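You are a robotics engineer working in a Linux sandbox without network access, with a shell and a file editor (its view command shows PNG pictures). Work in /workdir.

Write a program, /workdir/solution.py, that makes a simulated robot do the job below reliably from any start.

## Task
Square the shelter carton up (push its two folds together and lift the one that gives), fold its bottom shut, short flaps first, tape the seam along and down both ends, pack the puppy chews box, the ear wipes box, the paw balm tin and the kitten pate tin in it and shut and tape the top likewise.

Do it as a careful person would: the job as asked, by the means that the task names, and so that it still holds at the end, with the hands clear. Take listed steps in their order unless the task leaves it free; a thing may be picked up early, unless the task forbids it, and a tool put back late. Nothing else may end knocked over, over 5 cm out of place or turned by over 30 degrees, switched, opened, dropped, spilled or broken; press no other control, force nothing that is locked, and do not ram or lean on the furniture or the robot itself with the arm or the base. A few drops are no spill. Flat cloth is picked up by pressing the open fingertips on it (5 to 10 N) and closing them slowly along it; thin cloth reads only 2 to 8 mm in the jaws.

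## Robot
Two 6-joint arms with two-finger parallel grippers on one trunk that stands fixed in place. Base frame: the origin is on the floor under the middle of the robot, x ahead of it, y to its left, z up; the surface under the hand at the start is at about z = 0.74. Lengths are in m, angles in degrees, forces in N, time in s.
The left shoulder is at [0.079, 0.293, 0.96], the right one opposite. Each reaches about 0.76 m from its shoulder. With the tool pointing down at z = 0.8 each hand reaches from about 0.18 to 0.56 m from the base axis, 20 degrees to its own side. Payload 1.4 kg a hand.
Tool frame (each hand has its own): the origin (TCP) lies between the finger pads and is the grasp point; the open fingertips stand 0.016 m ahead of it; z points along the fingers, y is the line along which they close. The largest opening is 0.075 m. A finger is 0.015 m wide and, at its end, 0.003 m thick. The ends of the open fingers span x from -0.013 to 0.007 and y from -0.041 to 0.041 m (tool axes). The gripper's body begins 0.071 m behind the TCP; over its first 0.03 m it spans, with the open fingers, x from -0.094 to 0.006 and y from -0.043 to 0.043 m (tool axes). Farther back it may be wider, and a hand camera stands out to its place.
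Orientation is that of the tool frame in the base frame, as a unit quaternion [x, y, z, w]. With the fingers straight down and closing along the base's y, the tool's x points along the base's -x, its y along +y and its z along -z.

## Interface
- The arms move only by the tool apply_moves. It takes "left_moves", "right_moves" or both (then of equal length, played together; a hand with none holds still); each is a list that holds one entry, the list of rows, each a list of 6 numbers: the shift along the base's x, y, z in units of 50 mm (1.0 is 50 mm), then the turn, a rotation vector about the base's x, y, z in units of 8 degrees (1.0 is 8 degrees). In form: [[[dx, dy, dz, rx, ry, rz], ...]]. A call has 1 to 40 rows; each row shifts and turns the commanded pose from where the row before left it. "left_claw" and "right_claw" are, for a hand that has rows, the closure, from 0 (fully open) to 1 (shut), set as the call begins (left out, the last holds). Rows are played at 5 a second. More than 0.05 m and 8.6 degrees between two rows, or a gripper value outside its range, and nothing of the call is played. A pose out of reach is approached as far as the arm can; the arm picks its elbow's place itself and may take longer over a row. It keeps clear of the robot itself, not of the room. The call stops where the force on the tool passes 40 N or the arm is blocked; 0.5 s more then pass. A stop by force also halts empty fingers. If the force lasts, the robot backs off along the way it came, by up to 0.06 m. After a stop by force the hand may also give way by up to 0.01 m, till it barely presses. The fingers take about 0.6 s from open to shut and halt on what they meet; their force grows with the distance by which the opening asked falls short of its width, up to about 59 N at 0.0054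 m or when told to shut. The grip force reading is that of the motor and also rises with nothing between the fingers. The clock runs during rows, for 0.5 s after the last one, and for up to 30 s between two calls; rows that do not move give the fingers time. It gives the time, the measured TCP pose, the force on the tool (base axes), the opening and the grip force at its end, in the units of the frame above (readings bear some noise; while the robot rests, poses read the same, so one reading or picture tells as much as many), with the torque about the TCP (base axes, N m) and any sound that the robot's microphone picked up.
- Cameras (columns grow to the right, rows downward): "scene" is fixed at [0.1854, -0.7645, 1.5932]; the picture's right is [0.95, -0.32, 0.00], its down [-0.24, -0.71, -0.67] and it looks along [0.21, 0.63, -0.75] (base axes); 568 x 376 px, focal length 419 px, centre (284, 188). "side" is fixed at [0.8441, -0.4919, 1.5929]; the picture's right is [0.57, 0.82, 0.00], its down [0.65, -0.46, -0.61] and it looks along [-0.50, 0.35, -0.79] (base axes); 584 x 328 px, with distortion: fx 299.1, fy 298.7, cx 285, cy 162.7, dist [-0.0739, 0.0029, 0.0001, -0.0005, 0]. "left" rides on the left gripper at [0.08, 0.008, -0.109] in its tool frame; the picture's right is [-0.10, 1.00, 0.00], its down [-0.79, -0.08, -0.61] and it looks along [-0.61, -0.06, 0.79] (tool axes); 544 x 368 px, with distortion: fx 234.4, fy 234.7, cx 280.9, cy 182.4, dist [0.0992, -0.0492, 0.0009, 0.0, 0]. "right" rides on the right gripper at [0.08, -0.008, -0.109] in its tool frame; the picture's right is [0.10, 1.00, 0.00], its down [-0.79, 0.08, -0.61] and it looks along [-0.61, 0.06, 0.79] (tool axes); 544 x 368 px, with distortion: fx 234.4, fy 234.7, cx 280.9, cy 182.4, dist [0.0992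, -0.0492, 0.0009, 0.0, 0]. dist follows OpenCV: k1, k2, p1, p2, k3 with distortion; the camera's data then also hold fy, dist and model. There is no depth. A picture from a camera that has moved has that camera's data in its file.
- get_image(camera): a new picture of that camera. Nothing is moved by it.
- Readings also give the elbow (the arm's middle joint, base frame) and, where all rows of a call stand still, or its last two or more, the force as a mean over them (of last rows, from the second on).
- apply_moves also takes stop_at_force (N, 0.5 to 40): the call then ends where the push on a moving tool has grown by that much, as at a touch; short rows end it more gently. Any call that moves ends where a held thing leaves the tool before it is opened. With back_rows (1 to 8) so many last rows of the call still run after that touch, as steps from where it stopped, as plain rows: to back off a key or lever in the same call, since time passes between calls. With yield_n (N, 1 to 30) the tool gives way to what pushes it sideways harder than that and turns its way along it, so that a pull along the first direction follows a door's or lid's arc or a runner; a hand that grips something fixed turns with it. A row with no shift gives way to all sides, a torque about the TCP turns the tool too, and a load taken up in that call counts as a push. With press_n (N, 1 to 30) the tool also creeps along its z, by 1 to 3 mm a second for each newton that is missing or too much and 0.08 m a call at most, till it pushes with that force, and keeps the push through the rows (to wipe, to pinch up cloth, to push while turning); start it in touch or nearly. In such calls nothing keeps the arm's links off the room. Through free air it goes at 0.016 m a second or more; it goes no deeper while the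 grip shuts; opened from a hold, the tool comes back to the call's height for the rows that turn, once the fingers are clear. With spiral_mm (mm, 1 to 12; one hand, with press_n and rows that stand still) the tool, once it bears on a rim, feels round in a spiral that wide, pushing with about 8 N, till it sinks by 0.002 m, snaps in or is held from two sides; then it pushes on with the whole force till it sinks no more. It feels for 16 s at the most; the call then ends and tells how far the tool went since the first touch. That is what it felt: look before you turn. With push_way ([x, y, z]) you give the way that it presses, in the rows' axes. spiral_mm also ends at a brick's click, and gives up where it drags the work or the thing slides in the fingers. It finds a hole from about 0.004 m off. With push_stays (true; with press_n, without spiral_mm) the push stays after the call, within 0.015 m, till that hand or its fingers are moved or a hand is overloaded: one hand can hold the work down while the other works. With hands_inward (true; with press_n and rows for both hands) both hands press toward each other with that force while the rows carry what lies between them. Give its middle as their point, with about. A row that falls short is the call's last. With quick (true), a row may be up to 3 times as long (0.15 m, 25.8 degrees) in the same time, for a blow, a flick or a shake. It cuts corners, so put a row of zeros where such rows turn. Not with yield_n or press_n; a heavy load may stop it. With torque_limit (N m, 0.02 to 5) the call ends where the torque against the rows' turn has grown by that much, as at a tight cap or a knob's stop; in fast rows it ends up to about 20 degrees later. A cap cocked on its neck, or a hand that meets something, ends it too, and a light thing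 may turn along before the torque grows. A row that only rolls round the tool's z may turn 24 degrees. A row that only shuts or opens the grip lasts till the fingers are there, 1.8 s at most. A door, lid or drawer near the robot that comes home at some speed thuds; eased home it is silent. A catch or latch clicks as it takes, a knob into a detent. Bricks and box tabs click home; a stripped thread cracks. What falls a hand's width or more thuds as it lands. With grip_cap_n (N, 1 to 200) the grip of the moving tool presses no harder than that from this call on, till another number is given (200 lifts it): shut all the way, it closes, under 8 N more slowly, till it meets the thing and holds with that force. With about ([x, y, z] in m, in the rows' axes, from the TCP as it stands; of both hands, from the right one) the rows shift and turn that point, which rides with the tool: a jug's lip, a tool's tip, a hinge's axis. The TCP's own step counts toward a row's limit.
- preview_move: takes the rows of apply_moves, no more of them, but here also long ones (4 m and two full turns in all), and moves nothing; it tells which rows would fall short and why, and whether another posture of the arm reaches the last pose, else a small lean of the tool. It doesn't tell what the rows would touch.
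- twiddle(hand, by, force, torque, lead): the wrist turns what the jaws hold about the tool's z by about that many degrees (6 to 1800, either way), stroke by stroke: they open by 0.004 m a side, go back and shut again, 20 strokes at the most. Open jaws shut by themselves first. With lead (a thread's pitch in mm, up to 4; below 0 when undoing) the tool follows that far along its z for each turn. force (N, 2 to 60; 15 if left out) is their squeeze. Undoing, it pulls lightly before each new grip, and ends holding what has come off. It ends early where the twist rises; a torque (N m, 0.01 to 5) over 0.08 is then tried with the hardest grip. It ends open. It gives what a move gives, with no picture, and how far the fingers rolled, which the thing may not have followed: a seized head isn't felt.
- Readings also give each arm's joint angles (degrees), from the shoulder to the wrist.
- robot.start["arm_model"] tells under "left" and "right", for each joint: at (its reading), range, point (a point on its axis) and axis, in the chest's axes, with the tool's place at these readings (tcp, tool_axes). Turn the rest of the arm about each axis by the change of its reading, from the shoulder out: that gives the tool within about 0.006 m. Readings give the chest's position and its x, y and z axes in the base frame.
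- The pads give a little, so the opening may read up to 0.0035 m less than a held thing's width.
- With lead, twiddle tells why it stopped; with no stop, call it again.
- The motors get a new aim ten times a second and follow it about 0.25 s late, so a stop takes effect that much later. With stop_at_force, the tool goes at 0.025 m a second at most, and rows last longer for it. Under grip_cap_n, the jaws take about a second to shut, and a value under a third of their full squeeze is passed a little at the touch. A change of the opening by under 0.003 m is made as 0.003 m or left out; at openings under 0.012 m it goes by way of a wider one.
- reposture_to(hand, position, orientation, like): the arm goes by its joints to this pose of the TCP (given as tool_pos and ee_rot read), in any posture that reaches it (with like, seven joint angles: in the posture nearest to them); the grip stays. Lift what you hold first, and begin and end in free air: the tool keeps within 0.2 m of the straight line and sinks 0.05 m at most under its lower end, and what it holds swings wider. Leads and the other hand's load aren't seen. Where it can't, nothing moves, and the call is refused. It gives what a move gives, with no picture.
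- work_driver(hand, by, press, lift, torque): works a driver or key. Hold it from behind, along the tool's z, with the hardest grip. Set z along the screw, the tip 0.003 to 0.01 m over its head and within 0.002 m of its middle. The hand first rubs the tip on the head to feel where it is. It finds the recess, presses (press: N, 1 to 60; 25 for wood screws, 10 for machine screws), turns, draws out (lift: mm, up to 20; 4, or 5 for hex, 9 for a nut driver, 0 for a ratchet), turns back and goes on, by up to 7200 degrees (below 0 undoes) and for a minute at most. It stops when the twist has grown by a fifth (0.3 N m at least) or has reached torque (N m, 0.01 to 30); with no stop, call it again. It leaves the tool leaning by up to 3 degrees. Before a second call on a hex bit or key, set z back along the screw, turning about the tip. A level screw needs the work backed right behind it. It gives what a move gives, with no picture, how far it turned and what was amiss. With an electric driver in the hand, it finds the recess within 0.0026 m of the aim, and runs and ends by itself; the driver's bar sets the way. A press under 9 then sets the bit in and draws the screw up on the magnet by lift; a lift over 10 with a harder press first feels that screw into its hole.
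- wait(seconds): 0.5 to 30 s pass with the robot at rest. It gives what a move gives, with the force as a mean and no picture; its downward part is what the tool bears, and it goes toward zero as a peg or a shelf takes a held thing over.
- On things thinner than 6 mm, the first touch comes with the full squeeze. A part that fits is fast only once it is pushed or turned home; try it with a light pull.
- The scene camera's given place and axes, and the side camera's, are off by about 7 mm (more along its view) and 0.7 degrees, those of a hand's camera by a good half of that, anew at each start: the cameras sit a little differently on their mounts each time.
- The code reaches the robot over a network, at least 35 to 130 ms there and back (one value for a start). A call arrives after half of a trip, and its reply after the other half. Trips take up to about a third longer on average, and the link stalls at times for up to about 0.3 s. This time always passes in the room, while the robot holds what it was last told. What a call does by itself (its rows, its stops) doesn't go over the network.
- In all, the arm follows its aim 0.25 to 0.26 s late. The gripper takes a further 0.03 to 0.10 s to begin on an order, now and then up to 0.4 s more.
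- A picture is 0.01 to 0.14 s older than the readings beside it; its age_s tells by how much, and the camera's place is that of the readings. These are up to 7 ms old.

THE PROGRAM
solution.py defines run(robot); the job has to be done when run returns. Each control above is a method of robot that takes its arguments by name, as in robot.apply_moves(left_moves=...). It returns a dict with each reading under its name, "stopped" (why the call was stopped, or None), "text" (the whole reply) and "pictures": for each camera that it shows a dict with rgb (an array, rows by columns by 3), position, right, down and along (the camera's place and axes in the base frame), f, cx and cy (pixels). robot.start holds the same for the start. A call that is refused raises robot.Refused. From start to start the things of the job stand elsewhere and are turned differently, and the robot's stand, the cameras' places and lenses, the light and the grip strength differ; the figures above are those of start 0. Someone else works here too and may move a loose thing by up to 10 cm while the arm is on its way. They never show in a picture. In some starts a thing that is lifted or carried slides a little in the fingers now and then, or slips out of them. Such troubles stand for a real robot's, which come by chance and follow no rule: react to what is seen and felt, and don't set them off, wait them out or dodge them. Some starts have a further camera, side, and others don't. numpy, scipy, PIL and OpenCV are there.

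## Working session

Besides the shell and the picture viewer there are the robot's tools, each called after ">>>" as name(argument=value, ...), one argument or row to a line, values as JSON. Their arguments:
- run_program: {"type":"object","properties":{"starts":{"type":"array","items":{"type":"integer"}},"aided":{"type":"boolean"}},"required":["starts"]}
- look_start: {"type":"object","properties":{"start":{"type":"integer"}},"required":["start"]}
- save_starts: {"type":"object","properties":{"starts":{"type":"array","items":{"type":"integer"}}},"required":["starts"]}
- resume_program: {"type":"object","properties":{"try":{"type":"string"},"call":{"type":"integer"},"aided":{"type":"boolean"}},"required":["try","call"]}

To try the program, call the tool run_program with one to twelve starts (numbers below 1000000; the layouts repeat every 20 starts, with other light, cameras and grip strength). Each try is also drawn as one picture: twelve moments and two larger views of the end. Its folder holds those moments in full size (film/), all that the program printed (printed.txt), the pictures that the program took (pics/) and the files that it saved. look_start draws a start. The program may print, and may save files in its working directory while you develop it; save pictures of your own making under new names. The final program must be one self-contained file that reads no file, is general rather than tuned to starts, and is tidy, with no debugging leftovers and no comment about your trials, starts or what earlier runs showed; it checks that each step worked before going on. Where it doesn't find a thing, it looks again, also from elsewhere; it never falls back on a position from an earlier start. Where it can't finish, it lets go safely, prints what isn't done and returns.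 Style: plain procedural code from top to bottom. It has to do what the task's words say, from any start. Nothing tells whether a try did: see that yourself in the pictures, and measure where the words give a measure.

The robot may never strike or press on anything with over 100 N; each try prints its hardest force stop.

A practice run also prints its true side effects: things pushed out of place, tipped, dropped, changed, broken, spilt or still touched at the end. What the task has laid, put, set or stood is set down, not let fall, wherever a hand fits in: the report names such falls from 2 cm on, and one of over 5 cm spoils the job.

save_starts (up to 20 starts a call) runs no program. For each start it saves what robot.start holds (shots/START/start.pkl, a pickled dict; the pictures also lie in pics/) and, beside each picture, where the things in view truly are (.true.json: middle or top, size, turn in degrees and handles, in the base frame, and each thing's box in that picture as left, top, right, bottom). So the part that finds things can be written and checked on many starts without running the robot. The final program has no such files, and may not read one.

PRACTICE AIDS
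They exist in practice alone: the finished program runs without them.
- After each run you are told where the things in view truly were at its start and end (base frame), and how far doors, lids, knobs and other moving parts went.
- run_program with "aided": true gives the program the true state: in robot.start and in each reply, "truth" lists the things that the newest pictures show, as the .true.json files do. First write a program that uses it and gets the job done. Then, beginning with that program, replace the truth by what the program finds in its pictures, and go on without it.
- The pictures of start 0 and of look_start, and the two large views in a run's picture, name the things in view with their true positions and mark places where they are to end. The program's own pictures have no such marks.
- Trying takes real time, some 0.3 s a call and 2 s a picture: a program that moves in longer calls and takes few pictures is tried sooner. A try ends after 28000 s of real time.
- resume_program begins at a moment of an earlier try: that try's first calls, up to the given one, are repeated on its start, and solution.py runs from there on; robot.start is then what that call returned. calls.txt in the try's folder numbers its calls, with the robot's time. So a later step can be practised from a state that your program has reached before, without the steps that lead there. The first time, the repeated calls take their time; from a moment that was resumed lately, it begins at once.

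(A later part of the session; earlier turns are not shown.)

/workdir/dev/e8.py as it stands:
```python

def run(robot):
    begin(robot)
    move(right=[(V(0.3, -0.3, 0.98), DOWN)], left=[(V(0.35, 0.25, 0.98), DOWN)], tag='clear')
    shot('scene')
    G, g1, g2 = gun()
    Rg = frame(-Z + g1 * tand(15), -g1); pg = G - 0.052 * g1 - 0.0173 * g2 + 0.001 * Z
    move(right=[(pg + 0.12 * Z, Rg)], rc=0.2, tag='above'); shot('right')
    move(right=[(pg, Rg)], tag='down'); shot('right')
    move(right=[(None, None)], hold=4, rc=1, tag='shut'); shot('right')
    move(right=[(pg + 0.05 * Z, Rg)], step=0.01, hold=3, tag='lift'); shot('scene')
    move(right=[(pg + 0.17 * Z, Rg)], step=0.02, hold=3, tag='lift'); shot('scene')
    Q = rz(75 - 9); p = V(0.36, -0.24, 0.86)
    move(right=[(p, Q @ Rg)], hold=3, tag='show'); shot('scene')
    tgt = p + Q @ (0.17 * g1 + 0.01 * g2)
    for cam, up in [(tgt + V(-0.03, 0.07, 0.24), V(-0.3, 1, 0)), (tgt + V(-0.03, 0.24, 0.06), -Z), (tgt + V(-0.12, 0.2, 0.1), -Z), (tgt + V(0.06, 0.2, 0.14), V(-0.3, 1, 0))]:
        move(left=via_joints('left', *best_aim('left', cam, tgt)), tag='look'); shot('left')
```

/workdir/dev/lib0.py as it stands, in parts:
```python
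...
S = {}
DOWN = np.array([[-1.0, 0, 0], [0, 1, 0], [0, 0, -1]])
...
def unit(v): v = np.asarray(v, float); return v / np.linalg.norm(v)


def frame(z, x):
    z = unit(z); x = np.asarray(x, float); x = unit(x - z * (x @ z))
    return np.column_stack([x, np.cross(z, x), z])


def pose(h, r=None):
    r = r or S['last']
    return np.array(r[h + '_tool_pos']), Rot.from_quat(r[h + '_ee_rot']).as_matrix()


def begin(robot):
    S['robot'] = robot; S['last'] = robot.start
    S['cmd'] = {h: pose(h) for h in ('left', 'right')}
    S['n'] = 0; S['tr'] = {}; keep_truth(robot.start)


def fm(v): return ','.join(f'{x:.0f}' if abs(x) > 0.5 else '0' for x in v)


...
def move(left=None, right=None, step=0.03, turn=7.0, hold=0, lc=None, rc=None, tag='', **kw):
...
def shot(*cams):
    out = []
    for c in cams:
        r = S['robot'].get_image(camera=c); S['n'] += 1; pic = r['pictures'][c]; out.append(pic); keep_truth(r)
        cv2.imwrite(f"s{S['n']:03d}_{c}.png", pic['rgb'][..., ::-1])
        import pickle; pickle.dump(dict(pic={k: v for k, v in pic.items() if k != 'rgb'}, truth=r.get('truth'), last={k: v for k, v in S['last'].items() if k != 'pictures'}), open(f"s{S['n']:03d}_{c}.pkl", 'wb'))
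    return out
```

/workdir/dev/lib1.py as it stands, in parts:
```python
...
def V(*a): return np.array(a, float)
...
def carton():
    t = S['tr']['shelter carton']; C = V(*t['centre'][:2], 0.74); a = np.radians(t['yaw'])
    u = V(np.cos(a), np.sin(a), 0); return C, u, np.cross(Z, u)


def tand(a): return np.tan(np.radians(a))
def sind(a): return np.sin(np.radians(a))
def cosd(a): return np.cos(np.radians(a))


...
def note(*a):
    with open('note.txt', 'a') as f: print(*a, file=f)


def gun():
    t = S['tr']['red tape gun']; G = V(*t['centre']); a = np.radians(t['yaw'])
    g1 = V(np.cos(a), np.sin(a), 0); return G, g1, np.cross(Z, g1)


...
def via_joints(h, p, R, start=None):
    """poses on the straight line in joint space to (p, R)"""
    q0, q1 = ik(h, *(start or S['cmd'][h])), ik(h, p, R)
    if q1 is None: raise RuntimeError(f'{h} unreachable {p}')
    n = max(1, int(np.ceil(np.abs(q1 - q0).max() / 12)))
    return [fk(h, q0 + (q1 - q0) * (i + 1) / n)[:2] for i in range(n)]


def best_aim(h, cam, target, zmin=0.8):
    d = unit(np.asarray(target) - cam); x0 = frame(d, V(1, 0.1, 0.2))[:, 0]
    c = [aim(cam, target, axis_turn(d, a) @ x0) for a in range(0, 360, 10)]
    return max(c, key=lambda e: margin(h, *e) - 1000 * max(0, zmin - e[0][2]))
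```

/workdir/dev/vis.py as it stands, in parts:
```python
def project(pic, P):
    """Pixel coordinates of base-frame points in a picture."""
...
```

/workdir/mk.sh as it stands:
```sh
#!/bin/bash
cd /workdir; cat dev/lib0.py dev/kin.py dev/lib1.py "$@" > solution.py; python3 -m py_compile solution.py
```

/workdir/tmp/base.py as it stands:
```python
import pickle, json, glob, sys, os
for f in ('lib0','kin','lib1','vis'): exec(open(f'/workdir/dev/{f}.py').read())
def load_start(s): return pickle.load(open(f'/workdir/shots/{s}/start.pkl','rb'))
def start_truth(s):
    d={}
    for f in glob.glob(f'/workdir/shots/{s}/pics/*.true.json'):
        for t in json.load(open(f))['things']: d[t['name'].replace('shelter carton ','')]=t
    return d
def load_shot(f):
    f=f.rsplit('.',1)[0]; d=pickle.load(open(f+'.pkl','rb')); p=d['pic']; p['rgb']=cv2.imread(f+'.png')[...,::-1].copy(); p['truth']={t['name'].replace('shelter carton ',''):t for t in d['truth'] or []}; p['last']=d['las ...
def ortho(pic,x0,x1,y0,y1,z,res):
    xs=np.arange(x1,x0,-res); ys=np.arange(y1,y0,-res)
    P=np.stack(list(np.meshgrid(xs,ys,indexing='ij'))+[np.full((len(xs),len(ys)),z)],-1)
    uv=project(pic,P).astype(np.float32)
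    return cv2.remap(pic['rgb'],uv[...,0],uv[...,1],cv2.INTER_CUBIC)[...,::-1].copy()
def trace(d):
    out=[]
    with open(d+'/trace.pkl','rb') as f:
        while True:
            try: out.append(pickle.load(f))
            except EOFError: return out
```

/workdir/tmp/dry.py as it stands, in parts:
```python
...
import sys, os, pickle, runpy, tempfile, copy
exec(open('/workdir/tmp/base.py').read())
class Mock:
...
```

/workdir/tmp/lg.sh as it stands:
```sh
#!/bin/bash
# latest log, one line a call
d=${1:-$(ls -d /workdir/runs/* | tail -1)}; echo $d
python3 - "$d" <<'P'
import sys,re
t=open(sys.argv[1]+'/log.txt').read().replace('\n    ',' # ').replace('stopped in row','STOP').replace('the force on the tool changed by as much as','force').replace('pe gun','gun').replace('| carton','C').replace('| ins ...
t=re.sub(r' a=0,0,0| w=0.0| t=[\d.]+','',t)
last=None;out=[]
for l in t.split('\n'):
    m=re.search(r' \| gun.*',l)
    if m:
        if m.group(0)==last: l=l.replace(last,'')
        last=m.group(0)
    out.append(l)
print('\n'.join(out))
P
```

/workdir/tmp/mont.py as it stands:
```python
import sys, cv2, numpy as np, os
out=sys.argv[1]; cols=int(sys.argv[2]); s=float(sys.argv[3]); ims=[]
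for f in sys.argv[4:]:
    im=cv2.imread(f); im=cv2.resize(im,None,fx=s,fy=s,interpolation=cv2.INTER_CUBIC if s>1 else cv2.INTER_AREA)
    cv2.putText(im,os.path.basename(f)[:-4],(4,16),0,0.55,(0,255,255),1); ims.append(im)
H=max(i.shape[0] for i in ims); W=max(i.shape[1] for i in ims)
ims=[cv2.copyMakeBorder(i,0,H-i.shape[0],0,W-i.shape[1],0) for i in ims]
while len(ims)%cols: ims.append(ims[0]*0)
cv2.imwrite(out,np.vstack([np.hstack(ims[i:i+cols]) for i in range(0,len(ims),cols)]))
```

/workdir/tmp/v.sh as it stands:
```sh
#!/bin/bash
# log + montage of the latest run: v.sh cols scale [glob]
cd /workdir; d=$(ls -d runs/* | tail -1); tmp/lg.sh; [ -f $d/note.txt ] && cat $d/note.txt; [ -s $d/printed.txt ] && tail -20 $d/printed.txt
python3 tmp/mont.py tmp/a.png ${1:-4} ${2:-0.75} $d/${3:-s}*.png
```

>>> run_program(
  starts=[13],
  aided=true,
)

```text
start 13: the program crashed; ended at 3 s after 2 calls; force stops 0; side effects: none; picture: runs/016_start13/film.png
truly, at the start (base frame, m): shelter carton middle [0.405, -0.136, 0.742], turned -86.0 degrees; puppy chews box middle [0.353, 0.031, 0.757], turned -100.0 degrees; shelter carton inside top [0.361, -0.139, 0.818], turned -86.0 degrees; ear wipes box middle [0.434, 0.219, 0.753], turned -98.0 degrees; paw balm tin middle [0.369, 0.136, 0.755], turned 14.0 degrees; kitten pate tin middle [0.464, 0.13, 0.757], turned -68.0 degrees; shelter carton left bottom flap middle [0.318, -0.107, 0.748], turned to 0.0 degrees (shut 90.0, open 0.0); shelter carton front bottom flap middle [0.317, -0.142, 0.742], turned to 0.0 degrees (shut 90.0, open 0.0); shelter carton left wall middle [0.403, -0.101, 0.748], turned to 2.0 degrees (shut 90.0, open 0.0); keeper cap middle [0.291, 0.468, 0.749],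 turned -93.0 degrees; treat tube middle [0.278, 0.326, 0.781], turned -83.0 degrees; shelter carton back bottom flap middle [0.327, -0.292, 0.751], turned to 0.0 degrees (shut 90.0, open 0.0); shelter carton left top flap middle [0.487, -0.095, 0.748], turned to 0.0 degrees (shut 90.0, open 0.0); shelter carton front top flap middle [0.494, -0.13, 0.742], turned to 0.0 degrees (shut 90.0, open 0.0); treat tube middle [0.388, 0.329, 0.781], turned -80.0 degrees; shelter carton back wall middle [0.415, -0.286, 0.751], turned to 178.0 degrees (shut 90.0, open 0.0)
truly, at the end (base frame, m): shelter carton middle [0.405, -0.136, 0.742], turned -86.0 degrees; puppy chews box middle [0.353, 0.031, 0.757], turned -100.0 degrees; shelter carton inside top [0.361, -0.139, 0.818], turned -86.0 degrees; ear wipes box middle [0.434, 0.219, 0.753], turned -98.0 degrees; paw balm tin middle [0.369, 0.136, 0.755], turned 14.0 degrees; kitten pate tin middle [0.464, 0.13, 0.757], turned -68.0 degrees; treat tube middle [0.388, 0.329, 0.781], turned -80.0 degrees; treat tube middle [0.278, 0.326, 0.781], turned -83.0 degrees; shelter carton back bottom flap middle [0.327, -0.292, 0.751], turned to 0.0 degrees (shut 90.0, open 0.0); shelter carton back wall middle [0.415, -0.286, 0.751], turned to 178.0 degrees (shut 90.0, open 0.0); treat tube middle [0.499, 0.317, 0.781], turned -94.0 degrees; shelter carton right wall middle [0.418, -0.321, 0.744], turned to 2.0 degrees (shut 90.0, open 0.0); shelter carton front bottom flap middle [0.317, -0.142, 0.742], turned to 0.0 degrees (shut 90.0, open 0.0); shelter carton left bottom flap middle [0.318, -0.107, 0.748], turned to 0.0 degrees (shut 90.0, open 0.0); shelter carton back top flap middle [0.504, -0.279, 0.751], turned to 0.0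 degrees (shut 90.0, open 0.0); shelter carton left wall middle [0.403, -0.101, 0.748], turned to 2.0 degrees (shut 90.0, open 0.0)
truly, parts that move: shelter carton left bottom flap turns from 90 (shut) to 0 (open) degrees: 0 at the start, 0 to 0 on the way, 0 at the end; shelter carton front bottom flap turns from 90 (shut) to 0 (open) degrees: 0 at the start, 0 to 0 on the way, 0 at the end; shelter carton left wall turns from 90 (shut) to 0 (open) degrees: 2 at the start, 2 to 2 on the way, 2 at the end; shelter carton back bottom flap turns from 90 (shut) to 0 (open) degrees: 0 at the start, 0 to 0 on the way, 0 at the end; shelter carton left top flap turns from 90 (shut) to 0 (open) degrees: 0 at the start, 0 to 0 on the way, 0 at the end; shelter carton front top flap turns from 90 (shut) to 0 (open) degrees: 0 at the start, 0 to 0 on the way, 0 at the end; shelter carton back wall turns from 90 (shut) to 0 (open) degrees: 178 at the start, 178 to 178 on the way, 178 at the end; shelter carton right wall turns from 90 (shut) to 0 (open) degrees: 2 at the start, 2 to 2 on the way, 2 at the end
Traceback (most recent call last):
  File "solution.py", line 258, in run
    G, g1, g2 = gun()
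                ~~~^^
  File "solution.py", line 231, in gun
    t = S['tr']['red tape gun']; G = V(*t['centre']); a = np.radians(t['yaw'])
        ~~~~~~~^^^^^^^^^^^^^^^^
KeyError: 'red tape gun'
```

```bash
cd /workdir && tmp/v.sh 3 1
```

```text
/workdir/runs/016_start13
[1] clear  | l 350,248,980 e=0,-2,0 F=-2,0,0 w=74.9 m=11 | r 301,-301,980 e=1,-1,0 F=0,0,-1 w=74.9 m=13 # bw=178.0 lw=2.0 rw=2.0 C 405,-136,742 y-86 0

Traceback (most recent call last):
  File "solution.py", line 258, in run
    G, g1, g2 = gun()
                ~~~^^
  File "solution.py", line 231, in gun
    t = S['tr']['red tape gun']; G = V(*t['centre']); a = np.radians(t['yaw'])
        ~~~~~~~^^^^^^^^^^^^^^^^
KeyError: 'red tape gun'
```

View /workdir/tmp/a.png

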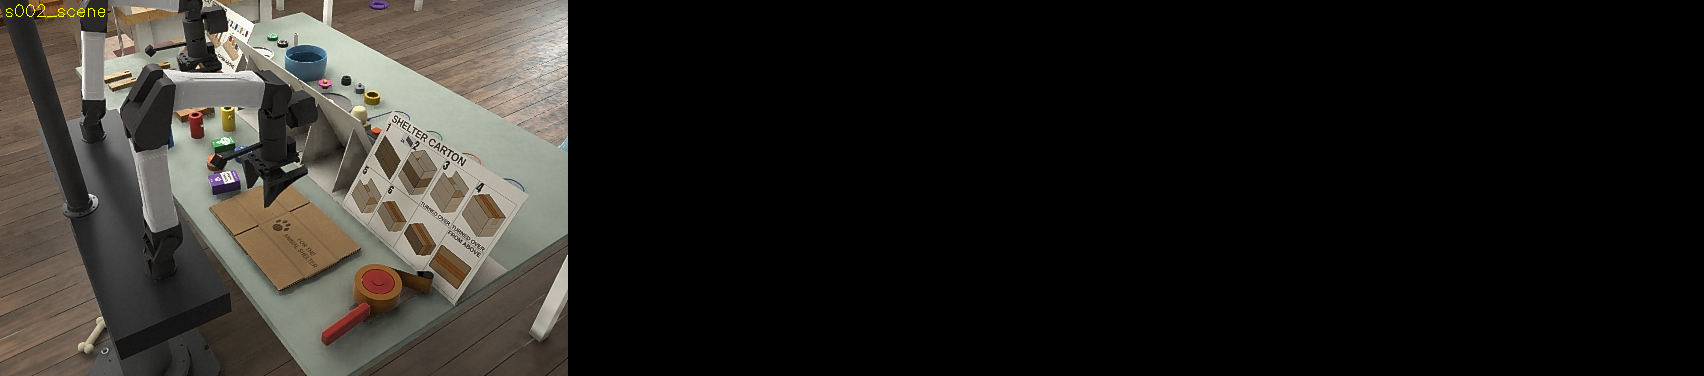

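```bash
cd /workdir && python3 - <<'P'
s=open('/workdir/dev/lib1.py').read()
s=s.replace("t = S['tr']['red tape gun']; G","t = S['tr'].get('red tape gun', dict(centre=[0.456, -0.536, 0.769], yaw=9.0)); G")
open('/workdir/dev/lib1.py','w').write(s)
P
./mk.sh dev/e8.py
```

```text
(no output)
```

>>> run_program(
  starts=[13],
  aided=true,
)

```text
start 13: the program ran to its end; ended at 35 s after 22 calls; force stops 0; side effects: shelter gun is still touched; picture: runs/017_start13/film.png
truly, at the start (base frame, m): shelter carton middle [0.405, -0.136, 0.742], turned -86.0 degrees; puppy chews box middle [0.353, 0.031, 0.757], turned -100.0 degrees; shelter carton inside top [0.361, -0.139, 0.818], turned -86.0 degrees; ear wipes box middle [0.434, 0.219, 0.753], turned -98.0 degrees; paw balm tin middle [0.369, 0.136, 0.755], turned 14.0 degrees; kitten pate tin middle [0.464, 0.13, 0.757], turned -68.0 degrees; shelter carton left bottom flap middle [0.318, -0.107, 0.748], turned to 0.0 degrees (shut 90.0, open 0.0); shelter carton front bottom flap middle [0.317, -0.142, 0.742], turned to 0.0 degrees (shut 90.0, open 0.0); shelter carton left wall middle [0.403, -0.101, 0.748], turned to 2.0 degrees (shut 90.0, open 0.0); keeper cap middle [0.291, 0.468, 0.749], turned -93.0 degrees; treat tube middle [0.278, 0.326, 0.781], turned -83.0 degrees; shelter carton back bottom flap middle [0.327, -0.292, 0.751], turned to 0.0 degrees (shut 90.0, open 0.0); shelter carton left top flap middle [0.487, -0.095, 0.748], turned to 0.0 degrees (shut 90.0, open 0.0); shelter carton front top flap middle [0.494, -0.13, 0.742], turned to 0.0 degrees (shut 90.0, open 0.0); treat tube middle [0.388, 0.329, 0.781], turned -80.0 degrees; shelter carton back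 wall middle [0.415, -0.286, 0.751], turned to 178.0 degrees (shut 90.0, open 0.0)
truly, at the end (base frame, m): shelter carton middle [0.405, -0.136, 0.742], turned -86.0 degrees; puppy chews box middle [0.353, 0.031, 0.757], turned -100.0 degrees; shelter carton inside top [0.361, -0.139, 0.818], turned -86.0 degrees; ear wipes box middle [0.434, 0.219, 0.753], turned -98.0 degrees; paw balm tin middle [0.369, 0.136, 0.755], turned 14.0 degrees; kitten pate tin middle [0.464, 0.13, 0.757], turned -68.0 degrees; red tape gun middle [0.353, -0.191, 0.856], turned 76.0 degrees; shelter carton back bottom flap middle [0.327, -0.292, 0.751], turned to 0.0 degrees (shut 90.0, open 0.0); shelter carton back wall middle [0.415, -0.286, 0.751], turned to 178.0 degrees (shut 90.0, open 0.0); shelter carton right wall middle [0.418, -0.321, 0.744], turned to 2.0 degrees (shut 90.0, open 0.0); shelter carton front bottom flap middle [0.317, -0.142, 0.742], turned to 0.0 degrees (shut 90.0, open 0.0); shelter carton left bottom flap middle [0.318, -0.107, 0.748], turned to 0.0 degrees (shut 90.0, open 0.0); shelter carton back top flap middle [0.504, -0.279, 0.751], turned to 0.0 degrees (shut 90.0, open 0.0); shelter carton left wall middle [0.403, -0.101, 0.748], turned to 2.0 degrees (shut 90.0, open 0.0); shelter carton front top flap middle [0.494, -0.13, 0.742], turned to 0.0 degrees (shut 90.0, open 0.0); shelter carton left top flap middle [0.487, -0.095, 0.748], turned to 0.0 degrees (shut 90.0, open 0.0)
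truly, parts that move: shelter carton left bottom flap turns from 90 (shut) to 0 (open) degrees: 0 at the start, 0 to 0 on the way, 0 at the end; shelter carton front bottom flap turns from 90 (shut) to 0 (open) degrees: 0 at the start, 0 to 0 on the way, 0 at the end; shelter carton left wall turns from 90 (shut) to 0 (open) degrees: 2 at the start, 2 to 2 on the way, 2 at the end; shelter carton back bottom flap turns from 90 (shut) to 0 (open) degrees: 0 at the start, 0 to 0 on the way, 0 at the end; shelter carton left top flap turns from 90 (shut) to 0 (open) degrees: 0 at the start, 0 to 0 on the way, 0 at the end; shelter carton front top flap turns from 90 (shut) to 0 (open) degrees: 0 at the start, 0 to 0 on the way, 0 at the end; shelter carton back wall turns from 90 (shut) to 0 (open) degrees: 178 at the start, 178 to 178 on the way, 178 at the end; shelter carton right wall turns from 90 (shut) to 0 (open) degrees: 2 at the start, 2 to 2 on the way, 2 at the end
```

```bash
cd /workdir && tmp/v.sh 3 1
```

```text
/workdir/runs/017_start13
[1] clear  | l 350,248,980 e=0,-2,0 F=-2,0,0 w=74.9 m=11 | r 301,-301,980 e=1,-1,0 F=0,0,-1 w=74.9 m=13 # bw=178.0 lw=2.0 rw=2.0 C 405,-136,742 y-86 0
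[3] above  | r 404,-560,891 e=-3,2,1 F=0,0,0 w=60.2 m=32 # bw=178.0 rw=2.0 C 405,-136,742 y-86 0 | gun 456,-536,769 y9 0
[5] down  | r 407,-560,771 e=-1,1,1 F=-2,1,1 w=60.2 m=55 # bw=178.0 rw=2.0 C 405,-136,742 y-86 0
[7] shut  | r 408,-560,771 e=1,1,1 F=2,0,2 w=21.8 m=54 # bw=178.0 rw=2.0 C 405,-136,742 y-86 0 | gun 457,-535,769 y10 0
[9] lift  | r 400,-558,816 e=-7,3,-4 a=0,2,0 F=0,0,-4 w=21.8 m=45 # bw=178.0 rw=2.0 C 405,-136,742 y-86 0 | gun 449,-533,812 y10 2
[11] lift  | r 402,-559,936 e=-5,2,-4 a=0,2,0 F=0,0,-4 w=21.8 m=20 # bw=178.0 rw=2.0 C 405,-136,742 y-86 0 | gun 450,-534,931 y10 2
[13] show  | r 356,-247,858 e=-4,-7,-1 a=-1,0,0 F=0,0,-3 w=21.8 m=45 # bw=178.0 lw=2.0 rw=2.0 C 405,-136,742 y-86 0 | gun 353,-191,856 y76 3
[15] look  | l 344,-62,980 e=0,-1,0 F=0,2,0 w=74.9 m=27 # bw=178.0 lw=2.0 rw=2.0 C 405,-136,742 y-86 0
[17] look  | l 373,33,929 e=0,1,-1 F=0,0,0 w=74.9 m=47 # bw=178.0 lw=2.0 rw=2.0 C 405,-136,742 y-86 0
[19] look  | l 361,23,944 e=1,0,1 F=-1,0,0 w=74.9 m=55 # bw=178.0 lw=2.0 rw=2.0 I 361,-139,818 y-86 
[21] look  | l 406,7,963 e=1,0,1 F=-1,1,0 w=74.9 m=34 # bw=178.0 lw=2.0 rw=2.0 C 405,-136,742 y-86 0
```

View /workdir/tmp/a.png

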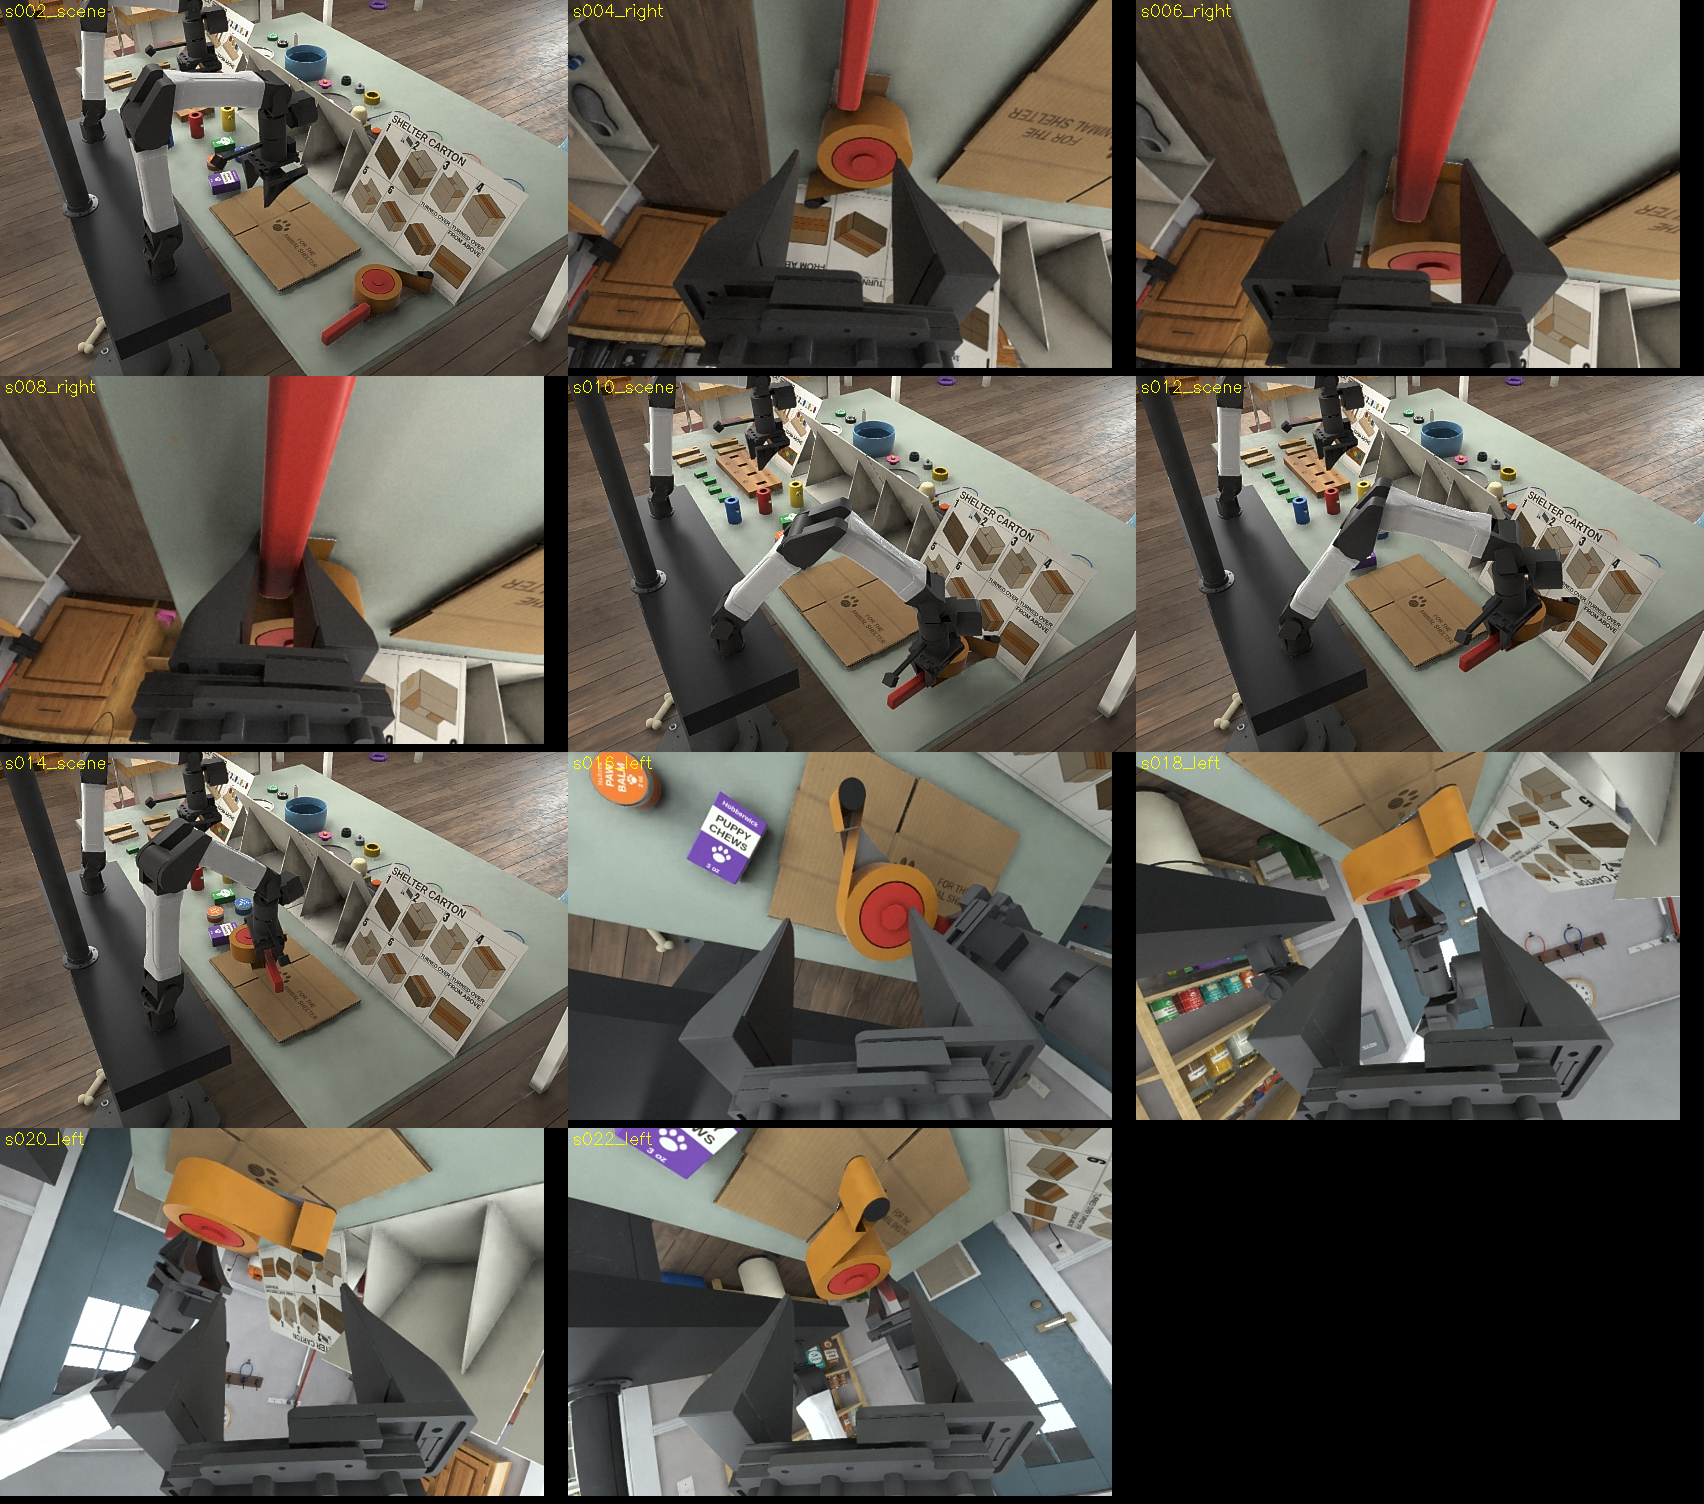

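```bash
cd /workdir && python3 - <<'P'
import cv2, numpy as np
d='runs/017_start13/'
c=[('s016_left',(230,10,400,220)),('s018_left',(190,10,360,170)),('s020_left',(150,10,350,150)),('s022_left',(220,10,350,190))]
out=[]
for f,(a,b,x,y) in c:
    im=cv2.imread(d+f+'.png')[b:y,a:x]; s=620/im.shape[0]
    out.append(cv2.resize(im,None,fx=s,fy=s,interpolation=cv2.INTER_CUBIC)[:620])
r1=np.hstack(out[:2]); r2=np.hstack(out[2:]); w=max(r1.shape[1],r2.shape[1])
pad=lambda r:np.pad(r,((0,0),(0,w-r.shape[1]),(0,0)))
cv2.imwrite('tmp/a.png',np.vstack([pad(r1),pad(r2)]))
P
```

```text
(no output)
```

View /workdir/tmp/a.png

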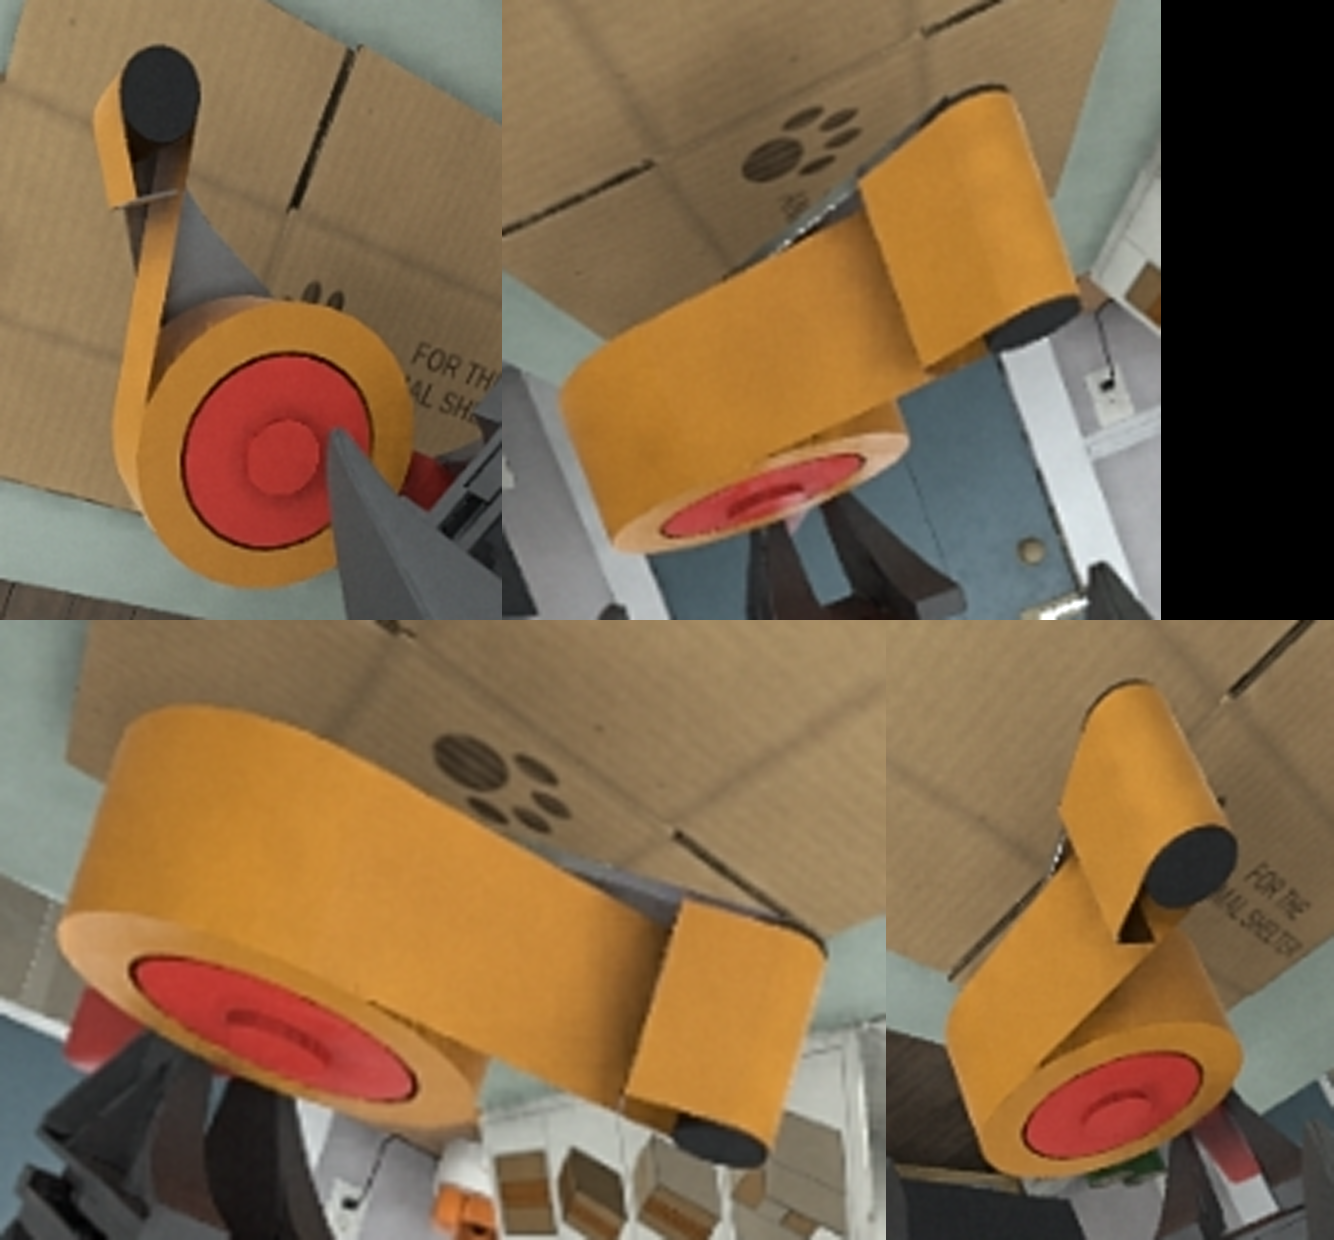

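```bash
cd /workdir && python3 - <<'P'
exec(open('tmp/base.py').read())
p=load_shot('runs/017_start13/s016_left.png'); t=p['truth']['red tape gun']; print(t)
G=V(*t['centre']); a=np.radians(t['yaw']); g1=V(np.cos(a),np.sin(a),-np.radians(2.7)); g1=unit(g1); g2=unit(np.cross(Z,g1)); g3=np.cross(g1,g2)
res=0.00025
A=np.arange(0.18,-0.06,-res); B=np.arange(0.09,-0.09,-res)
P=G+A[:,None,None]*g1+B[None,:,None]*g2+0.024*g3
uv=project(p,P).astype(np.float32); im=cv2.remap(p['rgb'],uv[...,0],uv[...,1],cv2.INTER_CUBIC)[...,::-1].copy()
for a in np.arange(-0.06,0.18,0.02):
    y=int((0.18-a)/res); cv2.line(im,(0,y),(im.shape[1],y),(255,255,0),1); cv2.putText(im,f'{a*1000:.0f}',(2,y-2),0,0.45,(0,0,0),1)
for b in np.arange(-0.08,0.09,0.02):
    x=int((0.09-b)/res); cv2.line(im,(x,0),(x,im.shape[0]),(255,255,0),1); cv2.putText(im,f'{b*1000:.0f}',(x+2,14),0,0.45,(0,0,0),1)
cv2.imwrite('tmp/a.png',im)
P
```

```text
{'name': 'red tape gun', 'centre': [0.353, -0.191, 0.856], 'size': [0.307, 0.125, 0.058], 'yaw': 76.0, 'tilt': 3, 'foot_top_z': [0.819, 0.893], 'handles': [[0.347, -0.286, 0.861]]}
```

View /workdir/tmp/a.png

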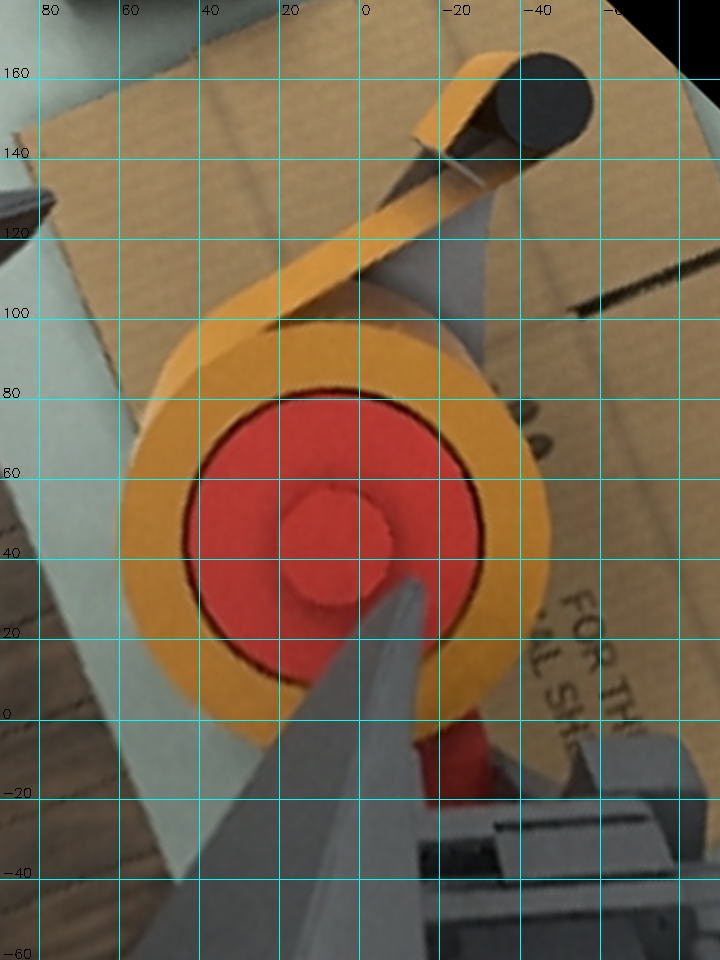

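```bash
cd /workdir
cat >> dev/lib1.py <<'P'


def gun_axes(d, lean):
    g1 = -(Z * cosd(lean) + d * sind(lean)); g2 = Z * sind(lean) - d * cosd(lean)
    return np.column_stack([g1, g2, np.cross(g1, g2)])


def gun_tool(roller, d, lean, grip=-0.052, tilt=15):
    A = gun_axes(d, lean)
    return roller + A @ [grip - 0.1415, 0.0267, 0.001], A @ frame(V(tand(tilt), 0, -1), V(-1, 0, 0))


def roller_at(grip=-0.052, tilt=15):
    p, R = pose('right'); A = R @ frame(V(tand(tilt), 0, -1), V(-1, 0, 0)).T
    return p - A @ [grip - 0.1415, 0.0267, 0.001]
P
cat > dev/e9.py <<'P'

def run(robot):
    begin(robot)
    C, u, v = carton(); P = lambda a, b, c: C + a * u + b * v + c * Z
    G, g1, g2 = gun()
    Rg = frame(-Z + g1 * tand(15), -g1); pg = G - 0.052 * g1 - 0.0173 * g2 + 0.001 * Z
    move(right=[(V(0.33, -0.4, 0.95), DOWN), (pg + 0.12 * Z, Rg)], left=via_joints('left', *best_aim('left', P(-0.24, -0.02, 0.13), P(0.0, 0.0, 0.03))), rc=0.2, tag='above')
    move(right=[(pg, Rg)], tag='down')
    move(right=[(None, None)], hold=4, rc=1, tag='shut')
    move(right=[(pg + 0.15 * Z, Rg), (V(0.3, -0.35, 0.95), Rg)], step=0.02, tag='lift')
    d = -v; top = 0.0107 + 0.012
    gp = lambda b, c, lean: gun_tool(P(0.0, b, c), d, lean)
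    move(right=via_joints('right', *gp(0.06, top + 0.04, 30)), tag='over'); shot('left', 'scene')
    note(fm(1000 * (roller_at() - P(0, 0.06, top + 0.04))))
    for b, c, lean in [(0.06, -0.006, 30), (0.04, -0.006, 30), (0.0, -0.006, 30), (-0.04, -0.006, 30), (-0.06, 0.02, 30), (-0.06, 0.06, 30)]:
        move(right=[gp(b, top + c, lean)], step=0.008, hold=2, tag=f'{b} {c} {lean}'); shot('left')
        note(fm(1000 * (roller_at() - P(0, b, top + c))), S['last']['text'][-300:])
    shot('scene')
P
./mk.sh dev/e9.py; python3 tmp/dry.py 13 -v
```

```text
dry ok; min margin 11.0
[1] t=7.1 above  | l 380,-32,859 e=0,0,0 a=0,0,0 F=0,0,-1 w=74.9 m=57 | r 407,-561,890 e=0,0,0 a=0,0,0 F=0,0,1 w=74.9 m=32
[2] t=8.4 down  | r 407,-561,770 e=0,0,0 a=0,0,0 F=0,0,1 w=74.9 m=54
[3] t=9.9 shut  | r 407,-561,770 e=0,0,0 a=0,0,0 F=0,0,1 w=74.9 m=54
[4] t=14.4 lift  | r 300,-350,950 e=0,0,0 a=0,0,0 F=0,0,1 w=74.9 m=32
[5] t=18.9 over  | r 391,-138,984 e=0,0,0 a=0,0,0 F=0,0,1 w=74.9 m=11
[8] t=21.0 0.06 -0.006 30  | r 391,-138,938 e=0,0,0 a=0,0,0 F=0,0,1 w=74.9 m=11
[10] t=22.5 0.04 -0.006 30  | r 372,-139,938 e=0,0,0 a=0,0,0 F=0,0,1 w=74.9 m=11
[12] t=24.4 0.0 -0.006 30  | r 332,-142,938 e=0,0,0 a=0,0,0 F=0,0,1 w=74.9 m=11
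[14] t=26.3 -0.04 -0.006 30  | r 292,-145,938 e=0,0,0 a=0,0,0 F=0,0,1 w=74.9 m=11
[16] t=28.2 -0.06 0.02 30  | r 272,-146,964 e=0,0,0 a=0,0,0 F=0,0,1 w=74.9 m=11
[18] t=30.1 -0.06 0.06 30  | r 272,-146,1004 e=0,0,0 a=0,0,0 F=0,0,1 w=74.9 m=11
```

```bash
cd /workdir && sed -i 's/P(-0.24, -0.02, 0.13)/P(-0.27, -0.02, 0.12)/' dev/e9.py && ./mk.sh dev/e9.py; python3 tmp/dry.py 13
```

```text
dry ok; min margin 11.0
```

>>> run_program(
  starts=[13],
  aided=true,
)

```text
start 13: the program ran to its end; ended at 34 s after 20 calls; force stops 0; side effects: shelter gun is still touched; picture: runs/018_start13/film.png
truly, at the start (base frame, m): shelter carton middle [0.405, -0.136, 0.742], turned -86.0 degrees; puppy chews box middle [0.353, 0.031, 0.757], turned -100.0 degrees; shelter carton inside top [0.361, -0.139, 0.818], turned -86.0 degrees; ear wipes box middle [0.434, 0.219, 0.753], turned -98.0 degrees; paw balm tin middle [0.369, 0.136, 0.755], turned 14.0 degrees; kitten pate tin middle [0.464, 0.13, 0.757], turned -68.0 degrees; shelter carton left bottom flap middle [0.318, -0.107, 0.748], turned to 0.0 degrees (shut 90.0, open 0.0); shelter carton front bottom flap middle [0.317, -0.142, 0.742], turned to 0.0 degrees (shut 90.0, open 0.0); shelter carton left wall middle [0.403, -0.101, 0.748], turned to 2.0 degrees (shut 90.0, open 0.0); keeper cap middle [0.291, 0.468, 0.749], turned -93.0 degrees; treat tube middle [0.278, 0.326, 0.781], turned -83.0 degrees; shelter carton back bottom flap middle [0.327, -0.292, 0.751], turned to 0.0 degrees (shut 90.0, open 0.0); shelter carton left top flap middle [0.487, -0.095, 0.748], turned to 0.0 degrees (shut 90.0, open 0.0); shelter carton front top flap middle [0.494, -0.13, 0.742],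 turned to 0.0 degrees (shut 90.0, open 0.0); treat tube middle [0.388, 0.329, 0.781], turned -80.0 degrees; shelter carton back wall middle [0.415, -0.286, 0.751], turned to 178.0 degrees (shut 90.0, open 0.0)
truly, at the end (base frame, m): shelter carton middle [0.405, -0.136, 0.742], turned -86.0 degrees; puppy chews box middle [0.353, 0.031, 0.757], turned -100.0 degrees; shelter carton inside top [0.361, -0.139, 0.818], turned -86.0 degrees; ear wipes box middle [0.434, 0.219, 0.753], turned -98.0 degrees; paw balm tin middle [0.369, 0.136, 0.755], turned 14.0 degrees; kitten pate tin middle [0.464, 0.13, 0.757], turned -68.0 degrees; red tape gun middle [0.307, -0.144, 0.957], turned 2.0 degrees; shelter carton left wall middle [0.403, -0.101, 0.748], turned to 2.0 degrees (shut 90.0, open 0.0); shelter carton left bottom flap middle [0.318, -0.107, 0.748], turned to 0.0 degrees (shut 90.0, open 0.0); shelter carton left top flap middle [0.487, -0.095, 0.748], turned to 0.4 degrees (shut 90.0, open 0.0); shelter carton front bottom flap middle [0.317, -0.142, 0.742], turned to 0.0 degrees (shut 90.0, open 0.0); shelter carton front top flap middle [0.494, -0.13, 0.742], turned to 0.0 degrees (shut 90.0, open 0.0); shelter carton back bottom flap middle [0.327, -0.292, 0.751], turned to 0.0 degrees (shut 90.0, open 0.0); shelter carton back wall middle [0.415, -0.286, 0.751], turned to 178.0 degrees (shut 90.0, open 0.0); shelter carton back top flap middle [0.504, -0.279, 0.751], turned to 0.0 degrees (shut 90.0, open 0.0); wiring chart middle [0.692, -0.065, 0.873], turned 94.0 degrees
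truly, parts that move: shelter carton left bottom flap turns from 90 (shut) to 0 (open) degrees: 0 at the start, 0 to 0 on the way, 0 at the end; shelter carton front bottom flap turns from 90 (shut) to 0 (open) degrees: 0 at the start, 0 to 0 on the way, 0 at the end; shelter carton left wall turns from 90 (shut) to 0 (open) degrees: 2 at the start, 2 to 2 on the way, 2 at the end; shelter carton back bottom flap turns from 90 (shut) to 0 (open) degrees: 0 at the start, 0 to 0 on the way, 0 at the end; shelter carton left top flap turns from 90 (shut) to 0 (open) degrees: 0 at the start, 0 to 0.4 on the way, 0.4 at the end; shelter carton front top flap turns from 90 (shut) to 0 (open) degrees: 0 at the start, 0 to 0 on the way, 0 at the end; shelter carton back wall turns from 90 (shut) to 0 (open) degrees: 178 at the start, 178 to 178 on the way, 178 at the end; shelter carton right wall turns from 90 (shut) to 0 (open) degrees: 2 at the start, 2 to 2 on the way, 2 at the end
```

```bash
cd /workdir && tmp/v.sh 3 1 | cut -c1-260
```

```text
/workdir/runs/018_start13
[1] above  | l 386,-1,859 e=1,1,-1 F=-1,0,1 w=74.9 m=51 | r 404,-561,890 e=-3,0,0 F=0,0,-1 w=60.2 m=32 # bw=178.0 lw=2.0 rw=2.0 C 405,-136,742 y-86 0 | gun 456,-536,769 y9 0
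[2] down  | r 407,-561,771 e=-1,1,1 F=-1,1,0 w=60.2 m=54 # bw=178.0 lw=2.0 rw=2.0 C 405,-136,742 y-86 0
[3] shut  | r 406,-561,770 e=-1,1,0 F=1,0,1 w=21.8 m=54 # bw=178.0 lw=2.0 rw=2.0 C 405,-136,742 y-86 0 | gun 456,-535,769 y10 1
[4] lift  | r 294,-349,948 e=-6,1,-2 a=-1,2,0 F=1,-1,-4 w=21.8 m=31 # bw=178.0 lw=2.0 rw=2.0 C 405,-136,742 y-86 0 | gun 343,-324,947 y10 2
[5] over  | r 391,-138,973 e=-1,0,-11 a=-3,2,-1 F=-2,0,-4 w=21.8 m=15 # bw=178.0 lw=2.0 rw=2.0 C 405,-136,742 y-86 0 | gun 429,-137,933 y-1 87
[8] 0.06 -0.006 30  | r 392,-137,943 e=0,1,5 a=1,-2,0 F=0,0,3 w=21.8 m=10 # bw=178.0 lw=2.0 rw=2.0 C 405,-136,742 y-86 0 | gun 433,-132,909 y7 91
[10] 0.04 -0.006 30  | r 372,-139,941 e=1,0,4 a=1,-3,0 F=1,0,1 w=21.8 m=10 # bw=178.0 lw=2.0 rw=2.0 C 405,-136,742 y-86 0 | gun 414,-132,908 y7 91
[12] 0.0 -0.006 30  | r 333,-142,940 e=2,0,3 a=1,-3,0 F=0,0,2 w=21.8 m=10 # bw=178.0 lw=2.0 rw=2.0 C 405,-136,742 y-86 0 | gun 375,-136,907 y7 91
[14] -0.04 -0.006 30  | r 293,-145,940 e=1,0,3 a=1,-4,0 F=1,0,3 w=21.8 m=10 # bw=178.0 lw=2.0 rw=2.0 C 405,-136,742 y-86 0 | gun 335,-139,907 y7 91
[16] -0.06 0.02 30  | r 270,-146,956 e=-2,0,-7 a=-2,2,0 F=0,0,-4 w=21.8 m=13 # bw=178.0 lw=2.0 rw=2.0 C 405,-136,742 y-86 0 | gun 309,-143,918 y2 88
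[18] -0.06 0.06 30  | r 270,-147,996 e=-2,-1,-7 a=-2,2,0 F=0,0,-5 w=21.8 m=14 # bw=178.0 lw=2.0 C 405,-136,742 y-86 0 | gun 307,-144,957 y2 88

-8,-11,-14
6,5,8 h: 0.0218
right_grip_force: 58.2
right_joint angles: [-1.5, 29.5, 0.0, 118.6, 21.0, 12.0, 68.4]
right_elbow: [0.2099, -0.3039, 1.1899]
right joints allow a turn about the tool's z of: [50.0, -200.0]
chest position: [-0.0001, -0.0, 0.96]
chest axes: [[1.0, 0.0, 0.0], [0.0, 1.0, 0.0], [0.0, 0.0, 1.0]]
11,4,8 th: 0.0218
right_grip_force: 58.7
right_joint angles: [-1.9, 27.0, 0.0, 123.2, 20.4, 11.9, 65.6]
right_elbow: [0.1999, -0.3051, 1.195]
right joints allow a turn about the tool's z of: [50.0, -200.0]
chest position: [-0.0001, -0.0, 0.96]
chest axes: [[1.0, 0.0, 0.0], [0.0, 1.0, 0.0], [0.0, 0.0, 1.0]]
12,3,8 dth: 0.0218
right_grip_force: 58.6
right_joint angles: [-2.8, 21.4, 0.0, 132.3, 20.4, 11.9, 61.6]
right_elbow: [0.176, -0.3059, 1.206]
right joints allow a turn about the tool's z of: [50.0, -190.0]
chest position: [-0.0001, -0.0, 0.96]
chest axes: [[1.0, 0.0, 0.0], [0.0, 1.0, 0.0], [0.0, 0.0, 1.0]]
13,3,8 h: 0.0218
right_grip_force: 58.0
right_joint angles: [-3.9, 15.9, 0.0, 140.6, 22.6, 11.9, 56.3]
right_elbow: [0.1519, -0.3059, 1.2139]
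right joints allow a turn about the tool's z of: [60.0, -190.0]
chest position: [-0.0001, -0.0, 0.96]
chest axes: [[1.0, 0.0, 0.0], [0.0, 1.0, 0.0], [0.0, 0.0, 1.0]]
-7,-7,-9 idth: 0.0218
right_grip_force: 58.0
right_joint angles: [-4.5, 7.7, 0.0, 142.9, 33.6, 15.4, 56.2]
right_elbow: [0.115, -0.304, 1.2219]
right joints allow a turn about the tool's z of: [60.0, -190.0]
chest position: [-0.0001, -0.0, 0.96]
chest axes: [[1.0, 0.0, 0.0], [0.0, 1.0, 0.0], [0.0, 0.0, 1.0]]
-9,-8,-10 idth: 0.0218
right_grip_force: 58.1
right_joint angles: [-4.8, 0.9, 0.0, 138.5, 46.2, 15.6, 55.3]
right_elbow: [0.0841, -0.302, 1.224]
right joints allow a turn about the tool's z of: [60.0, -190.0]
chest position: [-0.0001, -0.0, 0.96]
chest axes: [[1.0, 0.0, 0.0], [0.0, 1.0, 0.0], [0.0, 0.0, 1.0]]
```

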